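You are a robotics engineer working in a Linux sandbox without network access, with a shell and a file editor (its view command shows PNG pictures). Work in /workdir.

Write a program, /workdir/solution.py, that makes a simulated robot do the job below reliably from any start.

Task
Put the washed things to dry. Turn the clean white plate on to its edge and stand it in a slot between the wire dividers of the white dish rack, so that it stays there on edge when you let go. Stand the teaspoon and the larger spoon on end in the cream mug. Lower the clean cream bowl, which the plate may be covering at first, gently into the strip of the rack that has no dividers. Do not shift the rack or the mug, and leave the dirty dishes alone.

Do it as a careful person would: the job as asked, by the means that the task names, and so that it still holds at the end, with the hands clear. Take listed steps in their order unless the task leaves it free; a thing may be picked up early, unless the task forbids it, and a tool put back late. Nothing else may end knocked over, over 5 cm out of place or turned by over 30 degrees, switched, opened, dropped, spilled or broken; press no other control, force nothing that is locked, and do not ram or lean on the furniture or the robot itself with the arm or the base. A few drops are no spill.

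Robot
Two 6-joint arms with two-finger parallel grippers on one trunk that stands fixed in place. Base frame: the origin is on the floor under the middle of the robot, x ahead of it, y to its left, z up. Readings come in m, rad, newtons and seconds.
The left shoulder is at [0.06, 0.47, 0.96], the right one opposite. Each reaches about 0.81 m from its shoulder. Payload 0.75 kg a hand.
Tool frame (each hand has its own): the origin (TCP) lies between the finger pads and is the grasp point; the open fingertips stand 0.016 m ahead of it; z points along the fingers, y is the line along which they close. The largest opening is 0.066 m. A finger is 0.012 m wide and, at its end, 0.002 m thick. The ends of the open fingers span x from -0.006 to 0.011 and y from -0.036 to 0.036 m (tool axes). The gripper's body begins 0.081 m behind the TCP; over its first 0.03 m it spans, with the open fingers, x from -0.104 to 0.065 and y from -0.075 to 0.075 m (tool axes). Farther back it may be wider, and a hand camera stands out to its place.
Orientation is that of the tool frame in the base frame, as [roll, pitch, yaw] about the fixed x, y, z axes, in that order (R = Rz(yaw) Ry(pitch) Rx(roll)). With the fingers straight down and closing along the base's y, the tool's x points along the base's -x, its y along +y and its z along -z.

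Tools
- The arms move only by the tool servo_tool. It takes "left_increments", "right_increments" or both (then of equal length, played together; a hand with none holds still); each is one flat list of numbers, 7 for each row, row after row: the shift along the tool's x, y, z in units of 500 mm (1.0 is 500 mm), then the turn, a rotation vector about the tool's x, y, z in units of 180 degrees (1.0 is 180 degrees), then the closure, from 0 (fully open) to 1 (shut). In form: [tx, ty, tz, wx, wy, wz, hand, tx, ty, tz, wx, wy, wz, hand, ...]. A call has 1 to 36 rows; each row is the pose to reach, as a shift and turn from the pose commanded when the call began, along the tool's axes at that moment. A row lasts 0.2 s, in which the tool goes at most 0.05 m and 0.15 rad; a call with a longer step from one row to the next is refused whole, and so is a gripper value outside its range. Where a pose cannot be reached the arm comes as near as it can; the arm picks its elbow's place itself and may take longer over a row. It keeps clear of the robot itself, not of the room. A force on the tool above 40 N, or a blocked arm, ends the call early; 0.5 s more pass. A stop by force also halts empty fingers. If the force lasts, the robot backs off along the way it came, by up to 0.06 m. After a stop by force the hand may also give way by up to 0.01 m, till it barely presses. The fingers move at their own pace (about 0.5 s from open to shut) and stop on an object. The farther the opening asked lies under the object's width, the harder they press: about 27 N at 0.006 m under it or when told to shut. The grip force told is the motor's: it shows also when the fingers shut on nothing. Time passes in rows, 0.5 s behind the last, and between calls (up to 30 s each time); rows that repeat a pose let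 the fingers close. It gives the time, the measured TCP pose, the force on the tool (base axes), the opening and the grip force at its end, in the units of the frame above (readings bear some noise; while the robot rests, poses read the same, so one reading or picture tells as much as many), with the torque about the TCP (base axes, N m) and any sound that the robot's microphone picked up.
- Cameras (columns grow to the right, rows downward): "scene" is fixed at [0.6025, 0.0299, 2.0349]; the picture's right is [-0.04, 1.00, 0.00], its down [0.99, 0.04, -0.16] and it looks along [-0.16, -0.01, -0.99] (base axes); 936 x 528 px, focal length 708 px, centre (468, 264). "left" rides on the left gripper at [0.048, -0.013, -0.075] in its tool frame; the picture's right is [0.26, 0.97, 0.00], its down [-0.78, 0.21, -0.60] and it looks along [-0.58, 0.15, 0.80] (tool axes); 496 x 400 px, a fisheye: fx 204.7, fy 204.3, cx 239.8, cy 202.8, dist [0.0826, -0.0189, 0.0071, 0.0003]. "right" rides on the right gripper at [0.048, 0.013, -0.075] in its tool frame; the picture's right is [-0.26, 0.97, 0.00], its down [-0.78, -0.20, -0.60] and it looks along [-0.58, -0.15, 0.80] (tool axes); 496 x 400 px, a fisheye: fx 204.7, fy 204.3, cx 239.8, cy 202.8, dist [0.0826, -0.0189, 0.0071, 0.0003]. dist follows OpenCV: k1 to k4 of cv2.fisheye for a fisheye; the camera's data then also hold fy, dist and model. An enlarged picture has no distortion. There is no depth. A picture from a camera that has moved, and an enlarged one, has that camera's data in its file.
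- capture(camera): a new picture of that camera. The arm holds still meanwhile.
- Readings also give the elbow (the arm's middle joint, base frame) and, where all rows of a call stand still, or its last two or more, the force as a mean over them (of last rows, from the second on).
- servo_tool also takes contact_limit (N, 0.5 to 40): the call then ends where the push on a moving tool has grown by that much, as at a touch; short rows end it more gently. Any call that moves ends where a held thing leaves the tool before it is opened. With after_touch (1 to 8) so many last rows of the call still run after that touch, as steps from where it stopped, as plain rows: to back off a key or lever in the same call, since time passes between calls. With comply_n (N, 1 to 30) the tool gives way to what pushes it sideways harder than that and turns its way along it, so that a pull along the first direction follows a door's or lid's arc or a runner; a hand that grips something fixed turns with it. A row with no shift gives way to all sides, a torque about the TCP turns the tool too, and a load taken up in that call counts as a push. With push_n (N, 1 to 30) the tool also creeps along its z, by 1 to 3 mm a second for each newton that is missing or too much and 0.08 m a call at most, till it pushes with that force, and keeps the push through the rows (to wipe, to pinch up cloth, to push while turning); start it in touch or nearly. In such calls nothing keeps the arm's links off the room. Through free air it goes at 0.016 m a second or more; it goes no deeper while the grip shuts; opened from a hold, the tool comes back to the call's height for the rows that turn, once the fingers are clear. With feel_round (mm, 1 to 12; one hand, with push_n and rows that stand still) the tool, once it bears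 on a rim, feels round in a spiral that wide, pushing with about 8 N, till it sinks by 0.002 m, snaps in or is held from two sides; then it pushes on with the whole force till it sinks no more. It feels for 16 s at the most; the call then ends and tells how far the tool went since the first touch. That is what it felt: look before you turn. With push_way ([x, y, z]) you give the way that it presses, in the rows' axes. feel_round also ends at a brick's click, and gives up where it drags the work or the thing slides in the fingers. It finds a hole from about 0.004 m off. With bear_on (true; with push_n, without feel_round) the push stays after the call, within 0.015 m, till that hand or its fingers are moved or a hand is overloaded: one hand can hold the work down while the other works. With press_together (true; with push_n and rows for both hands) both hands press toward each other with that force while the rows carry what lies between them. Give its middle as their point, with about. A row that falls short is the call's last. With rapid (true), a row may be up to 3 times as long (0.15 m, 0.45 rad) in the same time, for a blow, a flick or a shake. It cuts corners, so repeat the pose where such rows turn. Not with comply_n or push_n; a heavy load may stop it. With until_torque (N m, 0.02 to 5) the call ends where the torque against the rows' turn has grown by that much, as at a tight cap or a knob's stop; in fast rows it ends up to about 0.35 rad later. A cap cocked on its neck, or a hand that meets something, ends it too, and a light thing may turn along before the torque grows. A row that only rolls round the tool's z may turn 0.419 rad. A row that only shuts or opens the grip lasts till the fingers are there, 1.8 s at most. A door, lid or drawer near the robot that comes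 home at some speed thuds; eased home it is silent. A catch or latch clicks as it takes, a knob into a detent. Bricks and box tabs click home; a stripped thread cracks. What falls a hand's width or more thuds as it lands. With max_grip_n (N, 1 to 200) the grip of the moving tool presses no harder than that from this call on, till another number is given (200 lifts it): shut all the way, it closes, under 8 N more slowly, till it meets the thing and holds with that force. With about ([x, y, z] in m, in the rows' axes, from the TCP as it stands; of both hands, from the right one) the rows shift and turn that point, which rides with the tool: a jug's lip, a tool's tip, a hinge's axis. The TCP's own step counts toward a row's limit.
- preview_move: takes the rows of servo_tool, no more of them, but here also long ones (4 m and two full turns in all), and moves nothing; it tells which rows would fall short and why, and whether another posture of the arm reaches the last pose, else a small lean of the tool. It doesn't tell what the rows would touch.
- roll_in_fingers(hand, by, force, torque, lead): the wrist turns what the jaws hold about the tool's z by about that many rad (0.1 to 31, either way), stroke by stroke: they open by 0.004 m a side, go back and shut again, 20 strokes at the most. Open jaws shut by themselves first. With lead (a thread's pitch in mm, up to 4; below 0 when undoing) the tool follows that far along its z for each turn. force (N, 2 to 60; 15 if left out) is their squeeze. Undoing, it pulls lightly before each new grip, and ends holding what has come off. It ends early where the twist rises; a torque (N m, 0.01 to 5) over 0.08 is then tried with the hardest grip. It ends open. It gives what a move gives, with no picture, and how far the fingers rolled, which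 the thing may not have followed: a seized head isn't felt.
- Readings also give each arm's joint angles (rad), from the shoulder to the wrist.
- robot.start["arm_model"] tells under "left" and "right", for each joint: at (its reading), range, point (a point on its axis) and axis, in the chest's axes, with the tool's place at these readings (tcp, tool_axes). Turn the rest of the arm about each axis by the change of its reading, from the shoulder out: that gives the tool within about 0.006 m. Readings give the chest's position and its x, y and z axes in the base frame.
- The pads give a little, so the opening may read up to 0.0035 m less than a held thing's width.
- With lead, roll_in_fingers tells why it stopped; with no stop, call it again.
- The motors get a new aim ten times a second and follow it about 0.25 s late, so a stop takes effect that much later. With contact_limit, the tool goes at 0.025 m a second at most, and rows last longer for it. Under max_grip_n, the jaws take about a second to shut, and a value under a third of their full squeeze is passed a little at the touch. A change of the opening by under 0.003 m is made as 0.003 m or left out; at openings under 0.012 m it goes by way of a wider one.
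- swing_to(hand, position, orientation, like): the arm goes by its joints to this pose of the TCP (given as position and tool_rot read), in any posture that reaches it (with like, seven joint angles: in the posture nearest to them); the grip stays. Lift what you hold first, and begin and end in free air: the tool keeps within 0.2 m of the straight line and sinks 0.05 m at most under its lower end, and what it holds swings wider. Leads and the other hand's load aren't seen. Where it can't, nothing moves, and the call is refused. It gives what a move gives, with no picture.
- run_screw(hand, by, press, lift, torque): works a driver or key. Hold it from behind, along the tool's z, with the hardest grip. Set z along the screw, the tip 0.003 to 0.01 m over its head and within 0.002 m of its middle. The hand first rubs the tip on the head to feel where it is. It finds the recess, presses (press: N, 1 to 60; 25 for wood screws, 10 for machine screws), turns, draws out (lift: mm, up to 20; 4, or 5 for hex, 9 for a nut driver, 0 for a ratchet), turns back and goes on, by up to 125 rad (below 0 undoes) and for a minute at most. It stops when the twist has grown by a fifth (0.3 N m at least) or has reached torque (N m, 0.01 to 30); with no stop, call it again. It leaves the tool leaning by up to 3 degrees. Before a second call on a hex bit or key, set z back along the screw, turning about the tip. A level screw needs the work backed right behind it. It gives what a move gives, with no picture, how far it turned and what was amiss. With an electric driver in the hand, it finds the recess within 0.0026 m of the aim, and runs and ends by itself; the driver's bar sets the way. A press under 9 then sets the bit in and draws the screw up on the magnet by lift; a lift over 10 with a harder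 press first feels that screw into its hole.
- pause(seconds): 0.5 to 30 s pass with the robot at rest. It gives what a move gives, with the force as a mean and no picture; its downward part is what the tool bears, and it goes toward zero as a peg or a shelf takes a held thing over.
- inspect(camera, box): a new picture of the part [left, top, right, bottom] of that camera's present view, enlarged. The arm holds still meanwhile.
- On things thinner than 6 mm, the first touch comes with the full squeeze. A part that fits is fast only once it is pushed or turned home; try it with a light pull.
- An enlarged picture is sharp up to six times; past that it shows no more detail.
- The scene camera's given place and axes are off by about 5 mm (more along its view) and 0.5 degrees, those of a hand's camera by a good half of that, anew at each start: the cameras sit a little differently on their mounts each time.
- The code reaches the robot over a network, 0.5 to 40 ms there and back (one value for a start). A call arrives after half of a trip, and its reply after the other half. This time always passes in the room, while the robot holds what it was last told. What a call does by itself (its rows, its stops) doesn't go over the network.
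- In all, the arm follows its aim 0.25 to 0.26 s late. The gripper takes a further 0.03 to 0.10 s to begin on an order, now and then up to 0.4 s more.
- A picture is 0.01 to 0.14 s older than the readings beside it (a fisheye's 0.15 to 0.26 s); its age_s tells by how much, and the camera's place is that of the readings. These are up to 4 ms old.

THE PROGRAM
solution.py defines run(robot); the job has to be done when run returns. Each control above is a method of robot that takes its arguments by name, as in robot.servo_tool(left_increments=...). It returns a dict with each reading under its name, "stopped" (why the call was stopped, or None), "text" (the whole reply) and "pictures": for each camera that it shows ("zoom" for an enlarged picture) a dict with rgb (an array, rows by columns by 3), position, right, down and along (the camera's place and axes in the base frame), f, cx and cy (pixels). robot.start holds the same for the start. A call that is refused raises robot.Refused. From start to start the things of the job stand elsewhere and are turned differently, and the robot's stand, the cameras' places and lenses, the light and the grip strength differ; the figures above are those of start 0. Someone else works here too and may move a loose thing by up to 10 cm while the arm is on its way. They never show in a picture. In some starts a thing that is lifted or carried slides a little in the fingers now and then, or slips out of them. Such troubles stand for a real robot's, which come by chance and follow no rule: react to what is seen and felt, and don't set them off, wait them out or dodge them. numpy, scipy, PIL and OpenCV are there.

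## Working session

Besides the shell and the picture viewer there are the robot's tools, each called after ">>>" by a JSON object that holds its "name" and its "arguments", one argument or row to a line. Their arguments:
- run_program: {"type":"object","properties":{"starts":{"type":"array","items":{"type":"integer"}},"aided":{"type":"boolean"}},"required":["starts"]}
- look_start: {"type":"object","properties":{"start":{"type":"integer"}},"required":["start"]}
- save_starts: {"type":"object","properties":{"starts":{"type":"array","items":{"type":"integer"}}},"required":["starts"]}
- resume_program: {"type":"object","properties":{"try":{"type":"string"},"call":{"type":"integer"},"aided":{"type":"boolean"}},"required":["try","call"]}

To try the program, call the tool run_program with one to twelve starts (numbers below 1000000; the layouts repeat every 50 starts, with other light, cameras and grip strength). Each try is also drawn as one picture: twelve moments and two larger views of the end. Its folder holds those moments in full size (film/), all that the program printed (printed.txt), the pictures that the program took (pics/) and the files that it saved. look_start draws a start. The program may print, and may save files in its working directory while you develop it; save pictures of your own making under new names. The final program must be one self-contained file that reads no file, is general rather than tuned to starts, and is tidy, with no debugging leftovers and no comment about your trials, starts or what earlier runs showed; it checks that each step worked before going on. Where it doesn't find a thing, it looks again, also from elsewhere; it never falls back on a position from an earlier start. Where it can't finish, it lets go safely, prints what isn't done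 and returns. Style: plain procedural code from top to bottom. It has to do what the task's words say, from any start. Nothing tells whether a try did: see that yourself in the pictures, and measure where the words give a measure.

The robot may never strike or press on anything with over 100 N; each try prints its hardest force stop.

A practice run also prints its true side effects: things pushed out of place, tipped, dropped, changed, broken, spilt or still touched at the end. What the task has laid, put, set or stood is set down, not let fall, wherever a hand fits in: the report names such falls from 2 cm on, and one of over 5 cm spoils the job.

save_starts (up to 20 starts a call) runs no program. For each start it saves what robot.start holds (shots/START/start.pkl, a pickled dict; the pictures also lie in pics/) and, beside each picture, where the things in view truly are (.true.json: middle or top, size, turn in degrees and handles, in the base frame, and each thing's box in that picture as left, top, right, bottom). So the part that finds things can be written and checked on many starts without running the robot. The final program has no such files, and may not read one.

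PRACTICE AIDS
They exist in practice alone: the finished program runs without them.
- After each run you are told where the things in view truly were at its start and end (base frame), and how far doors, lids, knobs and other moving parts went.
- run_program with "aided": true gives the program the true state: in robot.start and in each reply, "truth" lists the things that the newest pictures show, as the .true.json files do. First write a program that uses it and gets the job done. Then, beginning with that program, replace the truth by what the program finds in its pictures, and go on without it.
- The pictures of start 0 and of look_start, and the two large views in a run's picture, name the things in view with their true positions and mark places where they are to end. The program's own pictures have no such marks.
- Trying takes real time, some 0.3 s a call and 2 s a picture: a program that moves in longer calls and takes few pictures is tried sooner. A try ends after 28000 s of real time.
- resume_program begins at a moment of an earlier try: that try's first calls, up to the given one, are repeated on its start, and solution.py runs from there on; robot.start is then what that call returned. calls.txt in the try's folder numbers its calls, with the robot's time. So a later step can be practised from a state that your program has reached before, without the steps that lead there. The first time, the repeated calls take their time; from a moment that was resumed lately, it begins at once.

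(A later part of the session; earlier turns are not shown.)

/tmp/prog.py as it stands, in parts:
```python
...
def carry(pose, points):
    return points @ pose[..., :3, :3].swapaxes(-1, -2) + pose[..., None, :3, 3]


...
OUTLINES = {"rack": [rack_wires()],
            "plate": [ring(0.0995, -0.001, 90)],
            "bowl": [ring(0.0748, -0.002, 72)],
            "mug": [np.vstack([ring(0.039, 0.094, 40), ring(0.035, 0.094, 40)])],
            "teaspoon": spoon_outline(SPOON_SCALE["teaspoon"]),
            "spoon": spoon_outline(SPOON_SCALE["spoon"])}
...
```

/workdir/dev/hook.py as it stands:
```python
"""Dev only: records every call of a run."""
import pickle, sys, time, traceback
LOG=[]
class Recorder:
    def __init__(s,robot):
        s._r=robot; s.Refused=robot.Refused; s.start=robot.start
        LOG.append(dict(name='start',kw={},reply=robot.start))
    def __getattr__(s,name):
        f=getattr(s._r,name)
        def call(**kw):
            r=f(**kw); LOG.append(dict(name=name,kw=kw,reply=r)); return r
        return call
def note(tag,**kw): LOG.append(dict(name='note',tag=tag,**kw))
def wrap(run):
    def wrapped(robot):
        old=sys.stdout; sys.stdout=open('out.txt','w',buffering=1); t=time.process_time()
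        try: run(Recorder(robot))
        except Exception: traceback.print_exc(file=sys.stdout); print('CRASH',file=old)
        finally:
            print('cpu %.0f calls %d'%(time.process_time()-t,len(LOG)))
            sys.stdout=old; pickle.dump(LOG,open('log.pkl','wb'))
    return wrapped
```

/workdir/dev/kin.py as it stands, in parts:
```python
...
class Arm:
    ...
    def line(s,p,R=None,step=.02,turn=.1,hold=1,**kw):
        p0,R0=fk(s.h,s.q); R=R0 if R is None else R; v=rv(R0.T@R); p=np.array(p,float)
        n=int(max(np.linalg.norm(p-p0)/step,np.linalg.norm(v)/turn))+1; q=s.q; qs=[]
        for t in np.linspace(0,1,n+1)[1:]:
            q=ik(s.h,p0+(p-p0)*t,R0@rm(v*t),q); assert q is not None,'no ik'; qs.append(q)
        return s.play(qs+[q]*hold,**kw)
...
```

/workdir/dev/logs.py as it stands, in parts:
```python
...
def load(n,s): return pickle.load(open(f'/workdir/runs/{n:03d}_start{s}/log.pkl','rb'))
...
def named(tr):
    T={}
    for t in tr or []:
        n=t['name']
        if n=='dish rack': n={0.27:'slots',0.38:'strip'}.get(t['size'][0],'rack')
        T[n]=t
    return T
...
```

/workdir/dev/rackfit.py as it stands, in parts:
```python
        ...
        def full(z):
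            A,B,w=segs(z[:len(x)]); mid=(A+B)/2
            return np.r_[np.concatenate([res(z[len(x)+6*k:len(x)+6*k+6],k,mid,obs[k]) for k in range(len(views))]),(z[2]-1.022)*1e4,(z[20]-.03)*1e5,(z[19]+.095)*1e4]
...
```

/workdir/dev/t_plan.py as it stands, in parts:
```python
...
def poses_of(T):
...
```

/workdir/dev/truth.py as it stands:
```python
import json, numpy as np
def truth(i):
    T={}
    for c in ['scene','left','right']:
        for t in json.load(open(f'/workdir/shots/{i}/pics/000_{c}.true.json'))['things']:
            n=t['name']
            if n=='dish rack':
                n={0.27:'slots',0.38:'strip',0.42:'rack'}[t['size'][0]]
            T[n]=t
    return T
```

```bash
cd /workdir && cat src/3_see.py src/4_find.py src/5_job.py dev/aided.py
```

```text
# ---------------------------------------------------------------------------------- pictures

def make_view(picture, pose=None):
    """A picture with its camera's pose, which by default is the one that the robot tells."""
    if pose is None:
        pose = shift(*picture["position"])
        axes = np.array([picture["right"], picture["down"], picture["along"]]).T
        pose[:3, :3] = Rotation.from_matrix(axes).as_matrix()
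    return SimpleNamespace(picture=picture, image=picture["rgb"].astype(np.float32), pose=pose, fields={})


def project(view, points):
    """Pixels, as column + 1j * row, of points in the camera's frame."""
    lens = view.picture
    x, y, z = np.moveaxis(points.astype(np.float32), -1, 0)
    if lens.get("model") == "fisheye":
        radius = np.hypot(x, y) + 1e-9
        angle = np.arctan2(radius, z)
        scale = angle / radius * np.polyval(np.r_[lens["dist"][::-1], 1].astype(np.float32), angle * angle)
    else:
        scale = 1 / np.maximum(z, 1e-3)
    pixels = lens["f"] * x * scale + lens["cx"] - 0.5
    return (pixels + 1j * (lens.get("fy", lens["f"]) * y * scale + lens["cy"] - 0.5)).astype(np.complex64)


def pixels_of(view, points):
    return project(view, carry(np.linalg.inv(view.pose), points))


def sample(image, pixels):
    return cv2.remap(image, pixels.real.copy(), pixels.imag.copy(), cv2.INTER_LINEAR)


def line_field(image, blur, wires):
    """Where edges, or bright wires, run: their direction at double angle, and what isn't dark."""
    smooth = cv2.GaussianBlur(image, (0, 0), blur)
    if wires:
        xx, yy, xy = (cv2.Sobel(smooth[..., 2], -1, *order) for order in ((2, 0), (0, 2), (1, 1)))
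        lines = xx - yy + 2j * xy
        lines *= np.clip(-(xx + yy) / (abs(lines) + 1e-6) + 0.5, 0, 1)
    else:
        lines = -((cv2.Sobel(smooth, -1, 1, 0) + 1j * cv2.Sobel(smooth, -1, 0, 1)) ** 2).sum(-1)
        lines /= np.sqrt(abs(lines)) + 1e-6
    grey = image.mean(-1)
    lit = cv2.dilate(np.uint8(grey > 0.4 * np.percentile(grey, 90)), np.ones((7, 7))) > 0
    lines *= lit / (abs(lines) + 2 * np.median(abs(lines[lit])) + 1e-6) if lit.any() else 0
    return np.dstack([lines.real, lines.imag, lit]).astype(np.float32)


def agreement(view, outline, poses, blur=1.0):
    """How well an outline at each of these poses lies on the picture's lines, from 0 to 1."""
    kind = blur, outline is OUTLINES["rack"][0]
    if kind not in view.fields:
        view.fields[kind] = line_field(view.image, *kind)
    to_camera = (np.linalg.inv(view.pose) @ poses).reshape(-1, 4, 4).astype(np.float32)
    ends = project(view, carry(to_camera, outline.reshape(-1, 3).astype(np.float32)))
    found = sample(view.fields[kind], (ends[:, ::2] + ends[:, 1::2]) / 2)
    way = (ends[:, 1::2] - ends[:, ::2]) ** 2
    match = (found[..., 0] * way.real + found[..., 1] * way.imag) / (abs(way) + 0.1)
    return match.sum(-1) / np.maximum(found[..., 2].sum(-1), 0.6 * len(outline))


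def likeness(views, parts, poses, blur=1.0):
    """Agreement over several pictures, in which an outline's worst part counts most."""
    scores = np.mean([[agreement(view, part, poses, blur) for part in parts] for view in views], 0)
    return (scores.mean(0) + scores.min(0)) / 2


def fit(views, parts, poses_for, spread, blur=1.0, tries=600, rounds=40):
    """The pose that fits the pictures best, of those that parameters within the spread give."""
    spread = np.array(spread)

    def cost(choice):
        straying = ((choice.T / spread) ** 2).mean(-1)
        return 0.03 * straying - likeness(views, parts, poses_for(choice), blur)

    pose = poses_for(search(cost, -spread, spread, tries, rounds)[0])
    return pose, likeness(views, parts, pose, blur)[0]


def scan(view, name, height, area, step, yaws):
    """The likeliest level poses of a thing within an area (x from, x to, y from, y to)."""
    parts = OUTLINES[name]
    border = int(length(np.vstack(parts)[..., :2]).max() / step) + 2
    xs, ys = (np.arange(low, high, step) for low, high in (area[:2], area[2:]))
    grid = np.meshgrid(ys[0] + step * np.arange(-border, len(ys) + border),
                       xs[0] + step * np.arange(-border, len(xs) + border))[::-1]
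    layers = {}

    def layer(z):
        if z not in layers:
            pixels = pixels_of(view, np.dstack([*grid, np.full_like(grid[0], height + z)]))
            field = line_field(sample(cv2.GaussianBlur(view.image, (0, 0), 0.8), pixels), 0.8, name == "rack")
            layers[z] = field[..., 0] + 1j * field[..., 1]
        return layers[z]

    best, best_yaw = np.zeros((2, len(xs), len(ys)))
    for yaw in yaws:
        scores = np.zeros((len(parts), len(xs), len(ys)), np.float32)
        for score, part in zip(scores, parts):
            level = carry(turn(Z, yaw), part[abs(part[:, 1, Z] - part[:, 0, Z]) < 0.003][::2])
            for middle, way in zip(level.mean(1), level[:, 1] - level[:, 0]):
                i, j = np.round(middle[:2] / step).astype(int) + border
                weight = np.complex64(np.exp(-2j * np.arctan2(way[X], way[Y])) / len(level))
                score += (layer(round(middle[Z] / 0.006) * 0.006)[i:i + len(xs), j:j + len(ys)] * weight).real
        total = scores.mean(0) + scores.min(0)
        best_yaw[total > best] = yaw
        best = np.maximum(best, total)
    peaks = np.argwhere((best == cv2.dilate(best, np.ones((5, 5)))) & (best > 0))
    peaks = peaks[np.argsort(-best[tuple(peaks.T)])[:4]]
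    return [shift(xs[i], ys[j], height) @ turn(Z, best_yaw[i, j]) for i, j in peaks]


# ---------------------------------------------------------------------------------- finding

def calibrate_mount(arm, picture):
    """Where the hand's camera sits on the tool, from the outline of the open fingertips."""
    flip = [1, 1 if arm.side == "right" else -1, 1]
    near = [(.012, .042, -.002), (.0086, .033, .016), (-.0018, .033, .016), (-.0024, .0325, -.009)]
    far = [(.012, -.0419, -.0045), (.0083, -.033, .016), (-.0019, -.033, .016), (-.0066, -.0337, -.002)]
    tips = np.vstack([strokes(pair, 0.002) for tip in (near, far) for pair in zip(tip, tip[1:])]) * flip
    view = make_view(picture)
    view.image = 40 * np.log(view.image + 10)
    view.pose = np.linalg.inv(arm.read) @ view.pose
    view.pose[:3, 3] = np.array([0.0482, 0.0128, -0.0747]) * flip
    offset = fit([view], [tips], lambda step: shift(*step), [0.008, 0.008, 0.012], 0.8, 6000)[0]
    return np.linalg.inv(offset) @ view.pose


def look(arm, centre=None, radius=0.0):
    """A view through the hand's camera, enlarged round a point if one is given."""
    camera = true_pose(arm) @ arm.mount
    if centre is None:
        return make_view(arm.robot.capture(camera=arm.side)["pictures"][arm.side], camera)
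    whole = make_view(arm.robot.start["pictures"][arm.side], camera)
    pixels = pixels_of(whole, centre + radius * np.vstack([np.eye(3), -np.eye(3)]))
    size = np.array(whole.image.shape[1::-1])
    low = np.clip([pixels.real.min(), pixels.imag.min()], 0, size - 60)
    high = np.clip([pixels.real.max(), pixels.imag.max()], low + 60, size)
    reply = arm.robot.inspect(camera=arm.side, box=[int(edge) for edge in (*low, *high)])
    return make_view(reply["pictures"]["zoom"], camera)


def find_rack(robot):
    """The rack's pose in the scene camera's picture, or None."""
    whole = make_view(robot.capture(camera="scene")["pictures"]["scene"])
    corners = np.array([(x, y, z) for x in (0.18, 0.72) for y in (-0.35, 0.35) for z in (0.9, 1.03)])
    pixels = pixels_of(whole, corners)
    box = np.clip([pixels.real.min(), pixels.imag.min(), pixels.real.max(), pixels.imag.max()],
                  0, whole.image.shape[1::-1] * 2)
    view = make_view(robot.inspect(camera="scene", box=[int(edge) for edge in box])["pictures"]["zoom"])
    guesses = scan(view, "rack", COUNTER, (0.25, 0.7, -0.35, 0.35), 0.004, np.arange(0, 360, 2) * DEG)
    pose, score = max((fit([view], OUTLINES["rack"], lambda step: nudge(guess, step.T),
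                           [0.03] * 3 + [0.12, 0.12, 0.08], 2, 4000, 100) for guess in guesses),
                      key=lambda found: found[1])
    if length(pose[Z, :2]) < 2.3 * DEG:
        pose = shift(*pose[:2, 3], COUNTER) @ turn(Z, np.arctan2(pose[Y, X], pose[X, X]))
    return pose if score > 0.3 else None


def hand_by(arm, view, name, pose, spread):
    """The hand's pose, near the believed one, from which a thing at this pose fits the view."""
    hand = true_pose(arm)
    seen, score = fit([view], OUTLINES[name], lambda step: hand @ np.linalg.inv(nudge(hand, step.T)) @ pose,
                      spread, 1.5, 12000, 100)
    return pose @ np.linalg.inv(seen) @ hand, score


def orient(world, arm, view, reach, swing):
    """Corrects the arm's readings so that the rack is where the view shows it. Tells if it was."""
    hand, score = hand_by(arm, view, "rack", world.things["rack"], [reach] * 3 + [swing] * 3)
    miss = difference(hand, true_pose(arm))
    print("orient", arm.side, round(score, 2), (miss[:3] * 1000).round(), (miss[3:] / DEG).round(1))
    if score > 0.35:
        learn_error(arm, hand)
        view.pose = true_pose(arm) @ arm.mount
    return score > 0.35


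def refine(view, name, guess, reach):
    """The pose near the guess at which a thing that stands or lies on the counter fits the view."""
    if name in SPOON_SCALE:
        return fit([view], OUTLINES[name], lambda step: shift(*step[:2]) @ guess @ turn(Z, step[2]),
                   [reach, reach, 0.15], 1.2, 3000)
    return fit([view], OUTLINES[name], lambda step: shift(*step) @ guess, [reach, reach, 0.006], 1.2, 3000)


# ---------------------------------------------------------------------------------- the job

HELD_WIDTH = {"plate": (0.0015, 0.012), "bowl": (0.0015, 0.012), "teaspoon": (0.0015, 0.014),
              "spoon": (0.0015, 0.016)}


def settle(arm, goal, stride=0.02):
    """Slides to a true pose and makes up for what is missing."""
    for _ in range(4):
        slide(arm, goal, stride)
        miss = difference(goal, true_pose(arm))
        if length(miss[:3]) < 0.0025 and length(miss[3:]) < 1.5 * DEG:
            break


def sight(world, arm, name, view):
    """Tells if a thing is still in its place, and corrects the arm's readings by what is left."""
    rise = 0.012 if name == "plate" else 0.003
    hand, score = hand_by(arm, view, name, world.things[name], [0.018, 0.018, rise, 0.025, 0.025, 0.05])
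    believed = true_pose(arm)
    spot = world.things[name] if name == "mug" else believed @ shift(z=0.08)
    miss = (hand @ np.linalg.inv(believed) @ spot - spot)[:3, 3]
    print("sight", name, round(score, 2), (miss * 1000).round(1), (difference(hand, believed)[3:] / DEG).round(1))
    if score > 0.2:
        arm.error = arm.error + np.r_[np.zeros(6), miss]
    return score > 0.2


def pick(world, arm, name):
    choice, cost = plan_grip(world, arm, name)
    print("grip", name, choice.round(2), round(cost, 3))
    arm.opening = WIDEST
    travel(world, arm, way_to_grip(world, name, choice[:5])[0])
    if not sight(world, arm, name, look(arm)):
        raise Trouble(f"the {name} is not where it was")
    way = way_to_grip(world, name, choice[:5])
    set_grip(arm, OPENING[name])
    settle(arm, way[1])
    slide(arm, shift(z=-0.005 * (name in SPOON_SCALE)) @ way[2], 0.01)
    print("at grip", (difference(way[2], true_pose(arm))[:3] * 1000).round(1))
    set_grip(arm, 0)
    arm.holds, arm.grip = name, np.linalg.inv(grip_on(name, choice[:5]))
    slide(arm, way[3], 0.012)
    slide(arm, way[4])
    print("width", arm.width)
    if not HELD_WIDTH[name][0] < arm.width < HELD_WIDTH[name][1]:
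        raise Trouble(f"the {name} is not in the hand")
    return choice[5:]


def measure_grip(arm, views):
    """Finds how the held thing has slid or twisted between the pads."""
    hand = true_pose(arm)
    seen, score = fit(views, OUTLINES[arm.holds],
                      lambda step: hand @ nudge(np.eye(4), step.T) @ arm.grip,
                      [0.015, 0.003, 0.015, 0.1, 0.6, 0.1], 1.2, 8000, 80)
    miss = difference(np.linalg.inv(hand) @ seen @ np.linalg.inv(arm.grip), np.eye(4))
    print("in hand", round(score, 2), (miss[:3] * 1000).round(), (miss[3:] / DEG).round())
    if score > 0.3:
        arm.grip = np.linalg.inv(hand) @ seen


def put(world, arm, name, choice):
    helper = next(other for other in world.arms if other is not arm)
    if name in SPOON_SCALE:
        look_over(world, arm, world.things["mug"][:3, 3] + [0, 0, 0.095], 0.26, (0.5, 0))
        sight(world, arm, "mug", look(arm))
    hover = way_to_rest(world, name, choice)[0]
    travel(world, arm, hover @ np.linalg.inv(arm.grip))
    look_over(world, helper, hover[:3, 3], 0.45, (0.3, -np.sign(helper.shoulder[Y])))
    if name in SPOON_SCALE:
        views = [look(arm), look(helper, hover[:3, 3], 0.13)]
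    else:
        views = [look(arm), look(helper)]
        orient(world, arm, views[0], 0.015, 0.04)
        orient(world, helper, views[1], 0.015, 0.04)
    measure_grip(arm, views)
    way = way_to_rest(world, name, choice)
    tools = way @ np.linalg.inv(arm.grip)
    settle(arm, tools[0])
    settle(arm, tools[1], 0.012)
    slide(arm, shift(z=-0.005) @ tools[2], 0.008)
    print("at rest", (difference(tools[2], true_pose(arm))[:3] * 1000).round(1))
    witness(world, arm, "rest")
    set_grip(arm, OPENING[name])
    arm.holds, world.things[name] = None, way[2]
    slide(arm, true_pose(arm) @ shift(z=-0.07), 0.012)
    witness(world, arm, "left")

import sys; sys.path.insert(0,'/workdir/dev')
import hook, logs
np.set_printoptions(suppress=True,linewidth=200)
_look=look
def look(arm,*a):
    hook.note(sys._getframe(1).f_code.co_name,read=arm.read,hand=true_pose(arm),error=arm.error.copy(),mount=arm.mount,holds=arm.holds,grip=arm.grip,things=dict(W[0].things)); return _look(arm,*a)
W=[]
_take=take_reading
def take_reading(arm,reply):
    _take(arm,reply)
    if arm.holds and hook.LOG[-1]['name']=='servo_tool': hook.LOG[-1]['held']=(arm.holds,true_pose(arm),arm.grip,sys._getframe(2).f_code.co_name)
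def witness(world,arm,tag):
    other=[a for a in world.arms if a is not arm][0]
    name=arm.holds or world.last; c=(true_pose(arm)@arm.grip)[:3,3] if arm.holds else world.things[name][:3,3]
    hook.note(tag+' '+name,read=other.read,hand=true_pose(other),error=other.error.copy(),mount=other.mount,held=true_pose(arm)@arm.grip,things=dict(world.things)); _look(other,c,.15)
    T=logs.named(hook.LOG[-1]['reply'].get('truth')); t=T.get({'plate':'side plate','bowl':'cereal bowl'}.get(name,name))
    if t:
        P=true_pose(arm)@arm.grip if arm.holds else world.things[name]
        c=(world.fix@P@shift(z={'plate':-.01,'bowl':-.034,'spoon':.009,'teaspoon':.007}[name]))[:3,3]
        print('  true-belief',tag,((t['centre']-c)*1000).round(),'tilt',t['tilt'])
def truepose(world,name):
    T=logs.alltruth(hook.LOG); t=T[name]
    p=shift(*t['centre'][:2],.9)@turn(Z,t['yaw']*DEG)@shift(-.019*(name=='mug'))
    return np.linalg.inv(world.fix)@p
def main(robot):
    world=SimpleNamespace(things={},arms=[],left_limit=.58,far_limit=.75); W.append(world)
    for side,s in(('left',1),('right',-1)):
        arm=SimpleNamespace(robot=robot,side=side,shoulder=np.array([.06,.47*s,.96]),error=NO_ERROR,doubt=np.diag(LIKELY_ERROR**2),opening=WIDEST,holds=None,grip=None)
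        take_reading(arm,robot.start); arm.aim=arm.read; arm.mount=calibrate_mount(arm,robot.start['pictures'][side]); world.arms.append(arm)
    left,right=world.arms
    rack=world.things['rack']=find_rack(robot); x,y=rack[:2,3]; world.far_limit=x+.3
    T=logs.alltruth(hook.LOG); tr=shift(*T['strip']['top'][:2],.9)@turn(Z,(T['strip']['yaw']+90)*DEG)@shift(.083)
    world.fix=tr@np.linalg.inv(shift(x,y,.9)@turn(Z,np.arctan2(rack[1,0],rack[0,0]))); hook.note('fix',fix=world.fix)
    look_over(world,left,(x-.05,y+.08,.93),.4,(.25,0)); orient(world,left,look(left),.025,.12)
    look_over(world,left,(x+.03,y+.35,.93),.37,(.25,0)); v=look(left)
    C=scan(v,'plate',.982,(.3,.75,.15,.6),.004,[0]); world.things['plate'],sc=max((refine(v,'plate',c,.01) for c in C),key=lambda r:r[1])
    world.things['bowl']=shift(z=-.014)@world.things['plate']; world.left_limit=world.things['plate'][1,3]+.19
    look_over(world,right,(x-.05,y-.08,.93),.4,(.25,0)); orient(world,right,look(right),.025,.12)
    for dx,sl in((.02,(.25,0)),(-.10,(.25,0)),(-.04,(.25,.4))):
        look_over(world,right,(x+dx,y-.35,.91),.4,sl); look(right); look(right,np.array([x+dx+.03,y-.35,.91]),.2)
    for n in('mug','teaspoon','spoon'): world.things[n]=truepose(world,n)
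    for name in('plate','teaspoon','spoon','bowl'):
        arm,other=(right,left) if name in SPOON_SCALE else (left,right); world.last=name
        k=-1 if arm is right else 1
        if name!='spoon': look_over(world,other,(x,y+.35*k*-1,.93),.37,(.25,0))
        choice=pick(world,arm,name); put(world,arm,name,choice); arm.opening=WIDEST
        look_over(world,arm,world.things[name][:3,3],.33,(.3,0)); look(arm); look(arm,world.things[name][:3,3],.13)
run=hook.wrap(main)
```

```bash
cd /workdir && cat dev/hook.py dev/logs.py dev/show.py dev/slips.py dev/build.py dev/t_plan.py dev/t_spoon4.py; ls runs | tail -20; ls runs/016_start1
```

```text
"""Dev only: records every call of a run."""
import pickle, sys, time, traceback
LOG=[]
class Recorder:
    def __init__(s,robot):
        s._r=robot; s.Refused=robot.Refused; s.start=robot.start
        LOG.append(dict(name='start',kw={},reply=robot.start))
    def __getattr__(s,name):
        f=getattr(s._r,name)
        def call(**kw):
            r=f(**kw); LOG.append(dict(name=name,kw=kw,reply=r)); return r
        return call
def note(tag,**kw): LOG.append(dict(name='note',tag=tag,**kw))
def wrap(run):
    def wrapped(robot):
        old=sys.stdout; sys.stdout=open('out.txt','w',buffering=1); t=time.process_time()
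        try: run(Recorder(robot))
        except Exception: traceback.print_exc(file=sys.stdout); print('CRASH',file=old)
        finally:
            print('cpu %.0f calls %d'%(time.process_time()-t,len(LOG)))
            sys.stdout=old; pickle.dump(LOG,open('log.pkl','wb'))
    return wrapped
import pickle,glob,numpy as np,cv2,sys
sys.path.insert(0,'/workdir/dev'); sys.path.insert(0,'/workdir')
from mont import mont
np.set_printoptions(suppress=True,linewidth=200,precision=4)
def load(n,s): return pickle.load(open(f'/workdir/runs/{n:03d}_start{s}/log.pkl','rb'))
def starts(n): return sorted(int(d.split('start')[-1]) for d in glob.glob(f'/workdir/runs/{n:03d}_start*'))
def pictures(L):
    out=[]; tag={}
    for i,e in enumerate(L):
        if e['name']=='note': tag=e
        elif e['name'] in('capture','inspect'): out.append(dict(i=i,tag=tag.get('tag'),note=tag,cam=e['kw']['camera'],zoom=e['name']=='inspect',pic=next(iter(e['reply']['pictures'].values())),truth=named(e['reply'].get('truth'))))
    return out
def named(tr):
    T={}
    for t in tr or []:
        n=t['name']
        if n=='dish rack': n={0.27:'slots',0.38:'strip'}.get(t['size'][0],'rack')
        T[n]=t
    return T
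def alltruth(L):
    T={}
    for e in L[::-1]:
        if 'reply' in e: T.update(named(e['reply'].get('truth')))
    return T
"""show.py run start [tag substrings...]: the logged pictures with believed outlines"""
import sys; sys.path.insert(0,'/workdir/dev')
from t_hand import *
def views(L):
    for p in pictures(L):
        n=p['note']
        if p['cam']=='scene' or 'mount' not in n: continue
        p['view']=make_view(p['pic'],n['hand']@n['mount']); yield p
if __name__=='__main__':
    ims=[];lab=[]
    for s in sys.argv[2].split(','):
      L=load(int(sys.argv[1]),int(s))
      for p in views(L):
        if not any(t in p['tag'] for t in sys.argv[3:] if t[0]!='-'): continue
        n=p['note']; v=p['view']; im=v.picture['rgb'][:,:,::-1].copy(); th=dict(n['things'])
        if n.get('holds'): th[n['holds']]=n['hand']@n['grip']
        if 'held' in n: th[p['tag'].split()[-1]]=n['held']
        if '-raw' not in sys.argv:
          for k,pose in th.items():
            if k!='rack': draw(v,OUTLINES[k],pose,im,1)
        ims.append(im); lab.append(s+' '+p['tag']+' '+str(n.get('holds') or ''))
    mont(ims,'/workdir/view/a.png',min(4,len(ims)),.85 if len(ims)>3 else 1,lab)
"""true place of the held thing in the hand, call by call (only changes)"""
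import sys; sys.path.insert(0,'/workdir/dev')
from show import *
NM={'plate':'side plate','bowl':'cereal bowl','spoon':'spoon','teaspoon':'teaspoon','mug':'mug','rack':'strip'}
for s in starts(int(sys.argv[1])):
    L=load(int(sys.argv[1]),s); fix=[e for e in L if e.get('tag')=='fix'][0]['fix']; last={}; pos={}; done=set()
    for i,e in enumerate(L):
        if 'reply' not in e: continue
        r=e['reply']; T=named(r.get('truth'))
        if r.get('stopped'): print(s,i,r['time'],'STOP',r['stopped'][:150])
        for k in r:
            if 'sound' in k or 'heard' in k or 'thud' in k: print(s,i,r['time'],k,r[k])
        if 'held' in e:
            n,hand,grip,by=e['held']; done.add(n)
            if NM[n] in T:
                c=carry(np.linalg.inv(fix@hand),np.array([T[NM[n]]['centre']]))[0]*1000
                if n not in last or length(c-last[n])>float(sys.argv[2]): print(s,i,r['time'],n,by,c.round(),'w',r[('right' if 'spoon' in n else 'left')+'_gripper_width']) if n in last else 0; last[n]=c
        for n,t in NM.items():
            if t in T and n not in done:
                c=np.array(T[t].get('centre',T[t].get('top')))
                if n in pos and length(c-pos[n][0])>.003: print(s,i,r['time'],'MOVED',n,((c-pos[n][0])*1000).round(),T[t]['yaw']-pos[n][1],'since',pos[n][2],r['left_position'],r['right_position'])
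                pos[n]=c,T[t]['yaw'],r['time']
import sys,importlib.util
ORDER=['1_base','0_shapes','2_plan','2b_moves','3_see','4_find','5_job']
import os
def source(): return ''.join(open(f'/workdir/src/{n}.py').read() for n in ORDER if os.path.exists(f'/workdir/src/{n}.py'))
def module():
    open('/tmp/prog.py','w').write(source()); sp=importlib.util.spec_from_file_location('prog','/tmp/prog.py'); m=importlib.util.module_from_spec(sp); sp.loader.exec_module(m); return m
if __name__=='__main__':
    open('/workdir/solution.py','w').write(source()+''.join(open(f'/workdir/dev/{n}.py').read() for n in sys.argv[1:]))
import sys,time; sys.path.insert(0,'/workdir/dev')
from t_hand import *
from truth import truth
def poses_of(T):
    P={}
    if 'strip' in T: P['rack']=shift(*T['strip']['top'][:2],.9)@turn(Z,(T['strip']['yaw']+90)*DEG)@shift(.083)
    if 'side plate' in T: P['plate']=shift(*T['side plate']['centre'][:2],.982)
    if 'cereal bowl' in T: P['bowl']=shift(*T['cereal bowl']['centre'][:2],.968)
    elif 'plate' in P: P['bowl']=shift(z=-.014)@P['plate']
    if 'mug' in T: P['mug']=shift(*T['mug']['centre'][:2],.9)@turn(Z,T['mug']['yaw']*DEG)@shift(-.019)
    elif 'drying mug' in T: P['mug']=shift(*T['drying mug']['top'][:2],.9)@turn(Z,T['drying mug']['yaw']*DEG)
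    for n in SPOON_SCALE:
        if n in T: P[n]=shift(*T[n]['centre'][:2],.9)@turn(Z,T[n]['yaw']*DEG)
    return P
def mkworld(s):
    d=pickle.load(open(f'/workdir/shots/{s}/start.pkl','rb')); P=poses_of(truth(s))
    world=SimpleNamespace(things=P,arms=[],left_limit=P['plate'][1,3]+.19,far_limit=.8)
    for side,k in(('left',1),('right',-1)):
        arm=SimpleNamespace(side=side,shoulder=np.array([.06,.47*k,.96]),error=NO_ERROR,opening=WIDEST,holds=None,grip=None,mount=shift(.0482,-.0128*k,-.0747))
        take_reading(arm,d); arm.read=shift(.3,.47*k,1.16)@turn(Y,np.pi); arm.aim=arm.read; world.arms.append(arm)
    return world
def gaps(world,arm,name,tools,skip):
    b=hand_balls(OPENING[name])
    if 'v' in sys.argv:
        for n,p in world.things.items():
            if n in skip: continue
            g=distance_to(n,*np.moveaxis(carry(np.linalg.inv(p)@tools,b[:,:3]),-1,0))-b[:,3]
            if g.min()<.012: i,j=np.unravel_index(g.argmin(),g.shape); print('    ',n,'%.0f'%(g.min()*1000),'pose',i,'ball',b[j])
    return ((clearance(world,arm,carry(tools,b[:,:3]),skip)-b[:,3]).min()*1000)
if __name__=='__main__':
  for s in eval(sys.argv[1]):
    w=mkworld(s)
    if len(w.things)<6: print(s,'missing',list(w.things)); continue
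    for name in [n for n in('plate','teaspoon','spoon','bowl') if n in sys.argv]:
        arm=w.arms[name in SPOON_SCALE]; t=time.time(); c,v=plan_grip(w,arm,name)
        g=np.linalg.inv(grip_on(name,c[:5])); W=way_to_grip(w,name,c[:5]); R=way_to_rest(w,name,c[5:]); Tl=R@np.linalg.inv(g)
        if name in sys.argv[2:]: print(s,name[:3],'%.3f'%v,'G %.3f %3.0f %3.0f %3.0f %+.0f'%(c[0],*c[1:4]/DEG,np.sign(c[4])),'gap %.0f post %.3f'%(gaps(w,arm,name,W,(name,'counter')),posture_cost(w,arm,W)),
          '| R %.2f %4.0f %4.0f %+.0f'%(c[5],c[6]/DEG,c[7]/DEG,np.sign(c[8])),'gap %.0f post %.3f'%(gaps(w,arm,name,Tl,(name,)),posture_cost(w,arm,Tl)),'z',Tl[-1,:3,2].round(2),'y %.2f'%R[-1,1,3],'%.1fs'%(time.time()-t))
        w.things[name]=R[-1]
import sys,time; sys.path.insert(0,'/workdir/dev')
from t_hand import *
def probes(scale):
    out=[]
    for part,ins in zip(spoon_outline(scale),((.4,),(.3,.75))):
        mid=part.mean(1); way=part[:,1]-part[:,0]; n=np.cross([0,0,1],way); n/=length(n)[:,None]
        n*=np.sign((n[:,1]*mid[:,1]).sum())
        c=mid*[1,0,1] if len(ins)==1 else mid*[0,0,1]+[.064*scale,0,0]
        out.append(np.vstack([np.stack([c+k*(mid-c),mid+.005*n],1) for k in ins]))
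    return out
PR={n:probes(k) for n,k in SPOON_SCALE.items()}
def strange(image,mode):
    L=np.log(cv2.GaussianBlur(image,(0,0),.6)+12); g=image.mean(-1); lit=g>.4*np.percentile(g,90)
    bg=np.median(L[lit],0)
    if mode:
        sm=cv2.resize(np.uint8(image),None,fx=.25,fy=.25,interpolation=cv2.INTER_AREA)
        loc=np.log(cv2.resize(cv2.medianBlur(sm,mode),image.shape[1::-1]).astype(np.float32)+12)
        bg=np.where((abs(loc-bg).max(-1)<.3)[...,None],loc,bg)
    d=L-bg; l=d.mean(-1); c=length(d-l[...,None])
    return np.clip(np.hypot(l/.6,c/.2),0,1).astype(np.float32)
def contrast(v,part,poses):
    tc=(np.linalg.inv(v.pose)@poses).reshape(-1,4,4); f=1-sample(1-v.S,project(v,carry(tc,part.reshape(-1,3))))
    return (f[:,::2]-f[:,1::2]).mean(-1)
def scan2(v,name,area,step=.003):
    b=int(.105/step); xs,ys=np.arange(*area[:2],step),np.arange(*area[2:],step)
    G=np.meshgrid(xs[0]+step*np.arange(-b,len(xs)+b),ys[0]+step*np.arange(-b,len(ys)+b),indexing='ij')
    S=cv2.GaussianBlur(1-sample(1-v.S,pixels_of(v,np.dstack([*G,np.full_like(G[0],.91)]))),(0,0),.6)
    best,by=np.zeros((2,len(xs),len(ys)))
    for yaw in np.arange(0,360,3)*DEG:
        sc=[]
        for part in PR[name]:
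            K=np.zeros((2*b+1,2*b+1),np.float32); ij=np.round(carry(turn(Z,yaw),part)[...,:2]/step).astype(int)+b
            np.add.at(K,(ij[...,0],ij[...,1]),np.array([1,-1])/len(part))
            sc.append(cv2.matchTemplate(S,K,cv2.TM_CCORR)[:len(xs),:len(ys)])
        t=(np.mean(sc,0)+np.min(sc,0))/2; by[t>best]=yaw; best=np.maximum(best,t)
    pk=np.argwhere((best==cv2.dilate(best,np.ones((5,5))))&(best>0)); pk=pk[np.argsort(-best[tuple(pk.T)])[:10]]
    return [(shift(xs[i],ys[j],.9)@turn(Z,by[i,j]),best[i,j]) for i,j in pk]
def both(v,name,P):
    c=np.array([contrast(v,p,P) for p in PR[name]]); e=np.array([agreement(v,p,P) for p in OUTLINES[name]])
    return c,e
def total(v,name,P):
    c,e=both(v,name,P); t=(c+e)/2
    return (t.mean(0)+t.min(0))/2
if __name__=='__main__':
  D=pickle.load(open('/workdir/dev/set1.pkl','rb'))
  for e in D:
    if e['tag']!='right 1' or e['s'] in(4,11): continue
    v=make_view(e['pic'],e['pose']); v.S=strange(v.image,int(sys.argv[1]))
    for name in SPOON_SCALE:
        t0=time.time(); tr=e['T'][name]; c0=shift(*tr['centre'][:2],.9)@turn(Z,tr['yaw']*DEG); R=[]
        for c,s0 in scan2(v,name,(.2,.7,-.65,-.1)):
            pf=lambda x:shift(x[0],x[1])@c@turn(Z,x[2]); sp=np.array([.01,.01,.1])
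            x,val=search(lambda x:-total(v,name,pf(x)),-sp,sp,300,20); R.append((pf(x),-val,s0))
        ok=lambda c:length(difference(c,c0)[:2])<.015 and abs(difference(c,c0)[5])<.2
        R.sort(key=lambda r:-r[1]); T=[r for r in R if ok(r[0])][:1]; F=[r for r in R if not ok(r[0])][:2]
        print(e['s'],name[:3],end=' ')
        for r in T+F:
            c,ed=both(v,name,r[0]); d=difference(r[0],c0); print('%s%.2f c%s e%s (%.0f,%.0f,%.0f)'%('*' if ok(r[0]) else '|',r[1],c[:,0].round(2),ed[:,0].round(2),*(d[:2]*1000),d[5]/DEG),end=' ')
        print('%.1fs'%(time.time()-t0))
010_start0
011_start11
011_start4
012_start1
012_start16
012_start25
012_start30
012_start37
012_start9
013_start4
014_start14
014_start22
014_start4
015_start4
016_start1
016_start130
016_start62
016_start73
016_start85
016_start9
calls.txt
film
film.png
log.pkl
out.txt
pics
printed.txt
solution.py
```

```bash
cd /workdir && sed -i "s/r\['time'\]/r.get('time')/g" dev/slips.py && python3 dev/slips.py 16 4 2>&1 | cut -c1-200 | head -70; cat dev/t_hand.py | head -30
```

```text
1 46 64.4 plate travel [-26.  29. 100.] w 0.0041
1 47 68.5 plate travel [-19.  27.  98.] w 0.0037
1 48 72.6 plate travel [-19.  26.  94.] w 0.0037
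1 49 76.1 plate travel [-17.  27.  90.] w 0.0037
1 55 82.1 plate slide [-12.  25.  89.] w 0.0037
1 61 90.0 plate slide [-8. 30. 86.] w 0.0037
1 64 91.3 plate set_grip [-5. 31. 78.] w 0.0398
1 85 123.4 teaspoon slide [-62.  39.  68.] w 0.0
9 45 65.7 plate travel [-8. 21. 83.] w 0.0035
9 59 85.3 plate slide [-7. 24. 86.] w 0.0035
9 64 89.9 plate set_grip [-11.  22.  82.] w 0.0398
9 86 116.8 teaspoon slide [-68.   3.  75.] w 0.0
62 40 51.9 MOVED plate [0. 0. 3.] 0.0 since 50.6 [0.4202, 0.3175, 0.9755] [0.4344, -0.4156, 1.2254]
62 43 60.7 plate travel [-9. 17. 75.] w 0.0036
62 44 64.8 plate travel [-5. 13. 84.] w 0.0036
62 45 68.9 plate travel [ 5. 14. 88.] w 0.0035
62 53 77.3 plate slide [ 1. 19. 85.] w 0.0035
62 62 86.3 plate set_grip [-4. 16. 93.] w 0.0396
62 81 112.5 MOVED teaspoon [ 0. -3.  0.] 0.0 since 111.2 [0.4183, 0.2886, 1.2206] [0.3199, -0.4585, 0.9159]
62 83 115.4 teaspoon slide [-44.  -1.  14.] w 0.008
62 84 119.4 teaspoon travel [-42.   0.  18.] w 0.008
62 87 123.6 teaspoon travel [-49.   0.  14.] w 0.008
62 88 127.7 teaspoon travel [-45.   6.  10.] w 0.008
62 105 146.2 teaspoon set_grip [-46.   4.  19.] w 0.024
62 124 174.1 MOVED spoon [-1.  5.  0.] 2.0 since 172.8 [0.2584, -0.0556, 1.3339] [0.3865, -0.392, 0.9154]
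62 126 177.5 STOP stopped in row 4 (right hand): the held thing left the tool; the commanded pose is now the measured one
62 126 177.5 spoon slide [-20.  -1.  86.] w 0.0
73 45 68.0 plate travel [-5. 28. 91.] w 0.0036
73 46 72.1 plate travel [-10.  25.  87.] w 0.0036
73 47 76.2 plate travel [-13.  19.  85.] w 0.0034
73 55 87.7 plate slide [-5. 21. 85.] w 0.0034
73 59 92.3 plate slide [-4. 25. 82.] w 0.0039
73 62 96.3 plate slide [ 0. 31. 79.] w 0.0051
73 65 97.6 plate set_grip [-2. 42. 79.] w 0.0404
73 66 99.6 MOVED rack [-1.  1. -3.] 0.0 since 97.6 [0.4301, 0.2428, 1.1503] [0.3456, -0.0474, 1.3323]
73 86 127.8 teaspoon travel [-45.   4.   7.] w 0.0083
73 90 133.2 teaspoon travel [-53.  -0.  10.] w 0.0083
73 105 153.9 teaspoon set_grip [-51.  -2.  17.] w 0.0243
73 125 183.5 MOVED spoon [-1.  4.  0.] 2.0 since 182.2 [0.3181, -0.0444, 1.2832] [0.3868, -0.2907, 0.9168]
73 128 190.6 spoon travel [-33.   7.   6.] w 0.009
73 129 194.7 spoon travel [-24.   5.   3.] w 0.009
73 133 200.5 spoon travel [-33.  -1.   6.] w 0.009
73 146 215.9 spoon set_grip [-42.   8.  13.] w 0.0281
73 166 245.8 MOVED bowl [ 1. -5.  1.] -6.0 since 244.5 [0.4393, 0.437, 0.96] [0.4152, -0.2823, 1.2179]
73 169 254.6 bowl travel [  4. -68.  49.] w 0.0092
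73 170 258.8 bowl travel [ -0. -67.  50.] w 0.0092
73 178 267.5 bowl slide [  5. -63.  50.] w 0.0092
73 184 275.6 bowl slide [ -9. -59.  49.] w 0.0034
73 187 277.0 bowl set_grip [ -6. -60.  46.] w 0.0304
85 42 61.2 MOVED plate [2. 1. 2.] 0.0 since 59.9 [0.362, 0.2916, 0.9888] [0.3759, -0.3643, 1.2292]
85 46 72.3 plate travel [-25. -21.  81.] w 0.0041
85 47 76.5 plate travel [-23. -18.  80.] w 0.0038
85 54 84.5 STOP stopped in row 8 (left hand): the force on the tool passed its limit at 40 N (the readings are from after the stop); the commanded pose is now the mea
85 54 84.5 plate slide [-28. -22.  82.] w 0.0038
130 44 66.4 plate travel [-6. 23. 89.] w 0.0036
130 53 80.5 plate slide [-0. 22. 87.] w 0.0036
130 63 90.8 plate set_grip [11. 15. 80.] w 0.0399
130 85 118.8 teaspoon slide [-46.  -4.  92.] w 0.0
import sys,time; sys.path.insert(0,'/workdir/dev')
from logs import *; import build; S=build.module(); globals().update({k:v for k,v in vars(S).items() if k[0]!='_'})
def draw(v,parts,pose,im=None,k=2,col=(0,0,255)):
    if im is None: im=cv2.resize(v.picture['rgb'][:,:,::-1].copy(),None,fx=k,fy=k,interpolation=cv2.INTER_CUBIC)
    for p in parts:
        u=pixels_of(v,carry(pose,p.mean(1)))
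        for z in u: cv2.circle(im,(int((z.real+.5)*k*16-8),int((z.imag+.5)*k*16-8)),16,col,-1,cv2.LINE_AA,4)
    return im
if __name__=='__main__':
  n=int(sys.argv[1]); ims=[]
  for s in starts(n):
    L=load(n,s); P=pictures(L); d=L[0]['reply']
    v=make_view(d['pictures']['scene']); z=make_view(P[0]['pic'])
    C=scan(z,'rack',.9,(.25,.7,-.35,.35),.004,np.arange(0,360,2)*DEG)
    R=[fit([z],OUTLINES['rack'],lambda x:nudge(c,x.T),[.02,.02,.02,.1,.1,.05],2,1500,80) for c in C]; rack,sc=max(R,key=lambda r:r[1])
    print(s,'scene',rack[:3,3],np.degrees(rack[2,:2]),np.round([r[1] for r in R],2))
    for h in('left','right'):
        arm=SimpleNamespace(side=h); take_reading(arm,d); m=calibrate_mount(arm,d['pictures'][h])
        for p in P:
            if p['cam']!=h or p['zoom']: continue
            rd=p['note']['read']; v=make_view(p['pic'],m); out=[]
            for rep in range(3):
                t=time.time()
                T,sc=fit([v],OUTLINES['rack'],lambda x:np.linalg.inv(nudge(rd,x.T))@rack,[.02]*3+[.12]*3,1.5,12000,80)
                e=difference(rack@np.linalg.inv(T),rd); print('  ',p['tag'],round(sc,2),(e[:3]*1000).round(1),np.degrees(e[3:]).round(1),'%.1f'%(time.time()-t),end='')
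            print(); ims.append(draw(v,OUTLINES['rack'],T)[:480])
  mont(ims[:12],'/workdir/view/a.png',3,.65)
```

```bash
cd /workdir && for s in 1 9 62 130 73; do echo == $s; grep -n -A7 "grip plate" runs/016_start$s/out.txt | cut -c1-150; grep -A3 "at rest" runs/016_start$s/out.txt | head -3; done; echo; cat runs/016_start1/printed.txt | tail -30 | cut -c1-400
```

```text
== 1
3:grip plate [ 0.02  0.31 -0.17  0.   -0.13  3.78  4.    0.    0.78] 0.012
4-sight plate 0.7 [-11.7   8.3  -9.9] [-1.1  1.4 -0.1]
5-at grip [ 1.6 -0.4 -1. ]
6-width 0.0039
7-orient left 0.6 [13. -3.  1.] [ 0.1  0.5 -0.5]
8-orient right 0.46 [ 4. -2. -3.] [ 0.3 -0.1 -0.1]
9-in hand 0.33 [ 3. -0.  3.] [-4.  3.  1.]
10-at rest [ -7.5  -2.7 -10.4]
at rest [ -7.5  -2.7 -10.4]
  true-belief rest [-2.  3.  4.] tilt 90
  true-belief left [-4.  5. 14.] tilt 90
== 9
3:grip plate [ 0.07  0.31 -0.1   0.   -0.73  8.14  0.97  0.   -0.94] 0.006
4-sight plate 0.72 [-2.7  4.3 -1.2] [0.1 0.4 0.2]
5-at grip [0.1 2.1 1.1]
6-width 0.0035
7-orient left 0.58 [ 2. -4.  2.] [ 0.1 -0.3  0.1]
8-orient right 0.71 [-0. -0.  2.] [-0.3 -0.4  0.1]
9-in hand 0.33 [-3.  1. -4.] [-1.  4. -3.]
10-at rest [ -1.6   2.2 -11.3]
at rest [ -1.6   2.2 -11.3]
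  true-belief rest [ 0. -2.  2.] tilt 90
  true-belief left [ 4. -5. 15.] tilt 90
== 62
3:grip plate [ 0.04  0.31 -0.17  0.   -0.99  7.83  0.91  0.   -0.83] 0.017
4-sight plate 0.73 [ 7.3 -0.5  8. ] [-0.1 -1.3 -1. ]
5-at grip [-0.4  0.6 -1.3]
6-width 0.0036
7-orient left 0.57 [ -7. -10.  -5.] [0.6 0.1 0. ]
8-orient right 0.66 [-2. -5.  3.] [ 0.4 -0.2 -0.2]
9-in hand 0.37 [-6.  1. -4.] [ 0. 16. -2.]
10-at rest [ -1.8  -0.4 -10. ]
at rest [ -1.8  -0.4 -10. ]
  true-belief rest [ 3. -4.  5.] tilt 90
  true-belief left [ 13. -12.  13.] tilt 80
== 130
3:grip plate [ 0.12  0.31 -0.04  0.   -0.1   8.06  0.98  0.   -0.91] 0.01
4-sight plate 0.72 [-3.8  2.1 -1.1] [-0.9  0.2 -0.3]
5-at grip [1.  0.6 0.1]
6-width 0.0036
7-orient left 0.58 [ 8. -5.  2.] [-0.2  0.3  0.1]
8-orient right 0.66 [-2. -1.  6.] [ 0.5  0.1 -0.2]
9-in hand 0.35 [ 1.  1. -3.] [-1.  2. -2.]
10-at rest [ -1.5   1.8 -13.2]
at rest [ -1.5   1.8 -13.2]
  true-belief rest [-2. -2.  1.] tilt 90
  true-belief left [-12. -11.  12.] tilt 81
== 73
3:grip plate [ 0.04  0.31 -0.    0.   -0.09  8.21  1.25  0.   -0.45] 0.002
4-sight plate 0.72 [-9.8  7.5 -6.1] [-0.4  1.4 -0.3]
5-at grip [0.2 1.5 1.2]
6-width 0.0034
7-orient left 0.57 [15. -4.  6.] [-0.9  0.1  0.5]
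8-orient right 0.75 [-3.  3.  0.] [-0.6  0.6 -0.2]
9-in hand 0.37 [-3. -2. -8.] [ 3. -2.  2.]
10-at rest [  4.8  -5.1 -32.6]
at rest [  4.8  -5.1 -32.6]
  true-belief rest [-8. 15. -1.] tilt 80
  true-belief left [-19.  25.   6.] tilt 86

CRASH
```

```bash
cd /workdir && python3 dev/show.py 16 1,9,62,73 "left plate" -raw && python3 - <<'E'
import sys; sys.path.insert(0,'/workdir/dev')
from show import *
for s in (1,9,62,73,130):
    L=load(16,s); 
    for e in L[::-1]:
        if 'reply' in e and e['reply'].get('truth'):
            T=named(e['reply']['truth'])
            if 'side plate' in T and 'strip' in T: print(s,T['side plate'],T['strip']['top'],T['strip']['yaw'],T.get('slots')); break
E
```

```text
1 {'name': 'side plate', 'centre': [0.355, -0.041, 1.022], 'size': [0.2, 0.197, 0.02], 'yaw': -5.0, 'tilt': 90, 'foot_top_z': [0.883, 1.162]} [0.485, -0.015, 0.924] 85.0 {'name': 'dish rack', 'top': [0.351, -0.044, 0.924], 'size': [0.27, 0.096], 'yaw': 85.0}
9 {'name': 'side plate', 'centre': [0.544, 0.153, 1.023], 'size': [0.2, 0.197, 0.02], 'yaw': 1.0, 'tilt': 90, 'foot_top_z': [0.883, 1.162]} [0.417, 0.0, 0.924] -90.0 {'name': 'dish rack', 'top': [0.548, 0.04, 0.924], 'size': [0.27, 0.096], 'yaw': -90.0}
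62 {'name': 'side plate', 'centre': [0.504, 0.091, 1.021], 'size': [0.2, 0.197, 0.02], 'yaw': -10.0, 'tilt': 81, 'foot_top_z': [0.88, 1.161]} [0.367, -0.055, 0.924] -90.0 {'name': 'dish rack', 'top': [0.498, -0.016, 0.924], 'size': [0.27, 0.096], 'yaw': -90.0}
73 {'name': 'side plate', 'centre': [0.453, 0.251, 1.014], 'size': [0.2, 0.197, 0.02], 'yaw': 0.0, 'tilt': 86, 'foot_top_z': [0.883, 1.144]} [0.351, 0.067, 0.919] -89.0 {'name': 'dish rack', 'top': [0.481, 0.109, 0.925], 'size': [0.27, 0.096], 'yaw': -89.0}
130 {'name': 'side plate', 'centre': [0.478, 0.097, 1.02], 'size': [0.2, 0.197, 0.02], 'yaw': -8.0, 'tilt': 81, 'foot_top_z': [0.88, 1.159]} [0.367, -0.05, 0.924] -90.0 {'name': 'dish rack', 'top': [0.498, -0.01, 0.924], 'size': [0.27, 0.096], 'yaw': -90.0}
```

View /workdir/view/a.png

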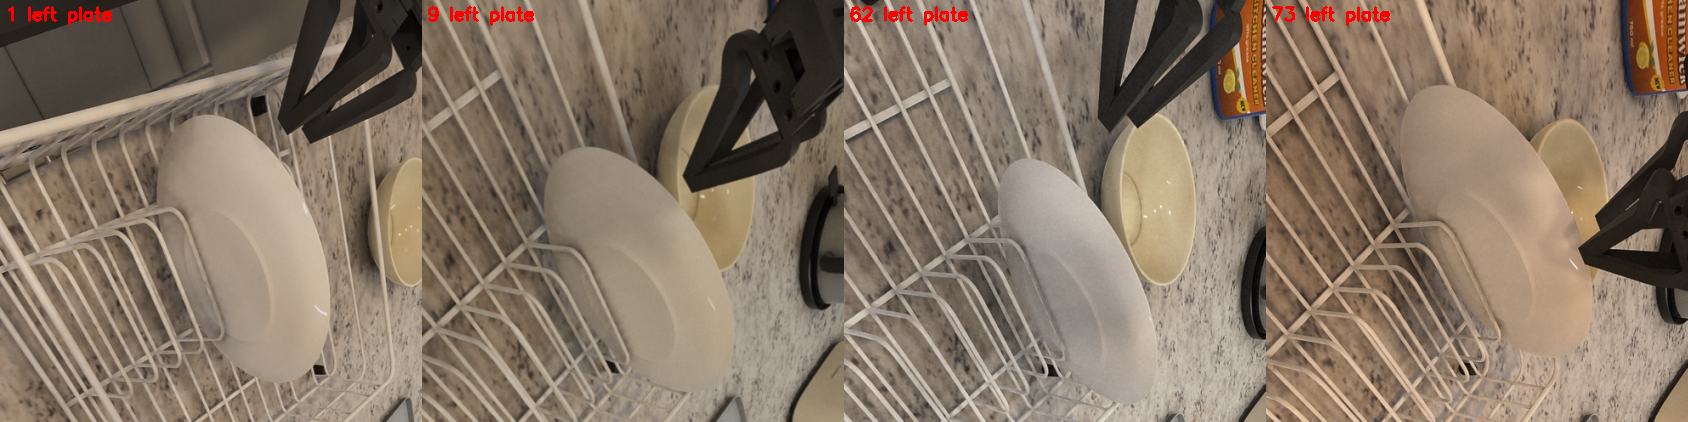

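```bash
cd /workdir
cat > dev/top.py <<'E'
import sys; sys.path.insert(0,'/workdir/dev')
from t_plan import *
def top(P,lab,k=620):
    im=np.full((290,330,3),255,np.uint8)
    f=lambda p:(int((p[1]+.6)*-k+330),int((.7-p[0])*k))
    for n,pose in P.items():
        for part in OUTLINES[n]:
            for a,b in carry(pose,part.reshape(-1,3)).reshape(-1,2,3): cv2.line(im,f(a),f(b),(0,0,255) if n=='teaspoon' else (0,0,0),1,cv2.LINE_AA)
    a,b=carry(P['mug'],np.array([(.039,0,0),(.078,0,0)])); cv2.line(im,f(a),f(b),(0,0,0),5)
    cv2.putText(im,lab,(270,20),0,.7,(255,0,0),2); return im
if __name__=='__main__':
    ims=[top(poses_of(truth(s)),str(s)) for s in eval(sys.argv[1]) if 'mug' in poses_of(truth(s))]
    while len(ims)%5: ims.append(ims[0]*0+255)
    cv2.imwrite('/workdir/view/a.png',np.vstack([np.hstack(ims[i:i+5]) for i in range(0,len(ims),5)]))
E
python3 dev/top.py "[1,9,17,25,30,39,0,2,3,5,6,7,8,10,11]"
```

```text
(no output)
```

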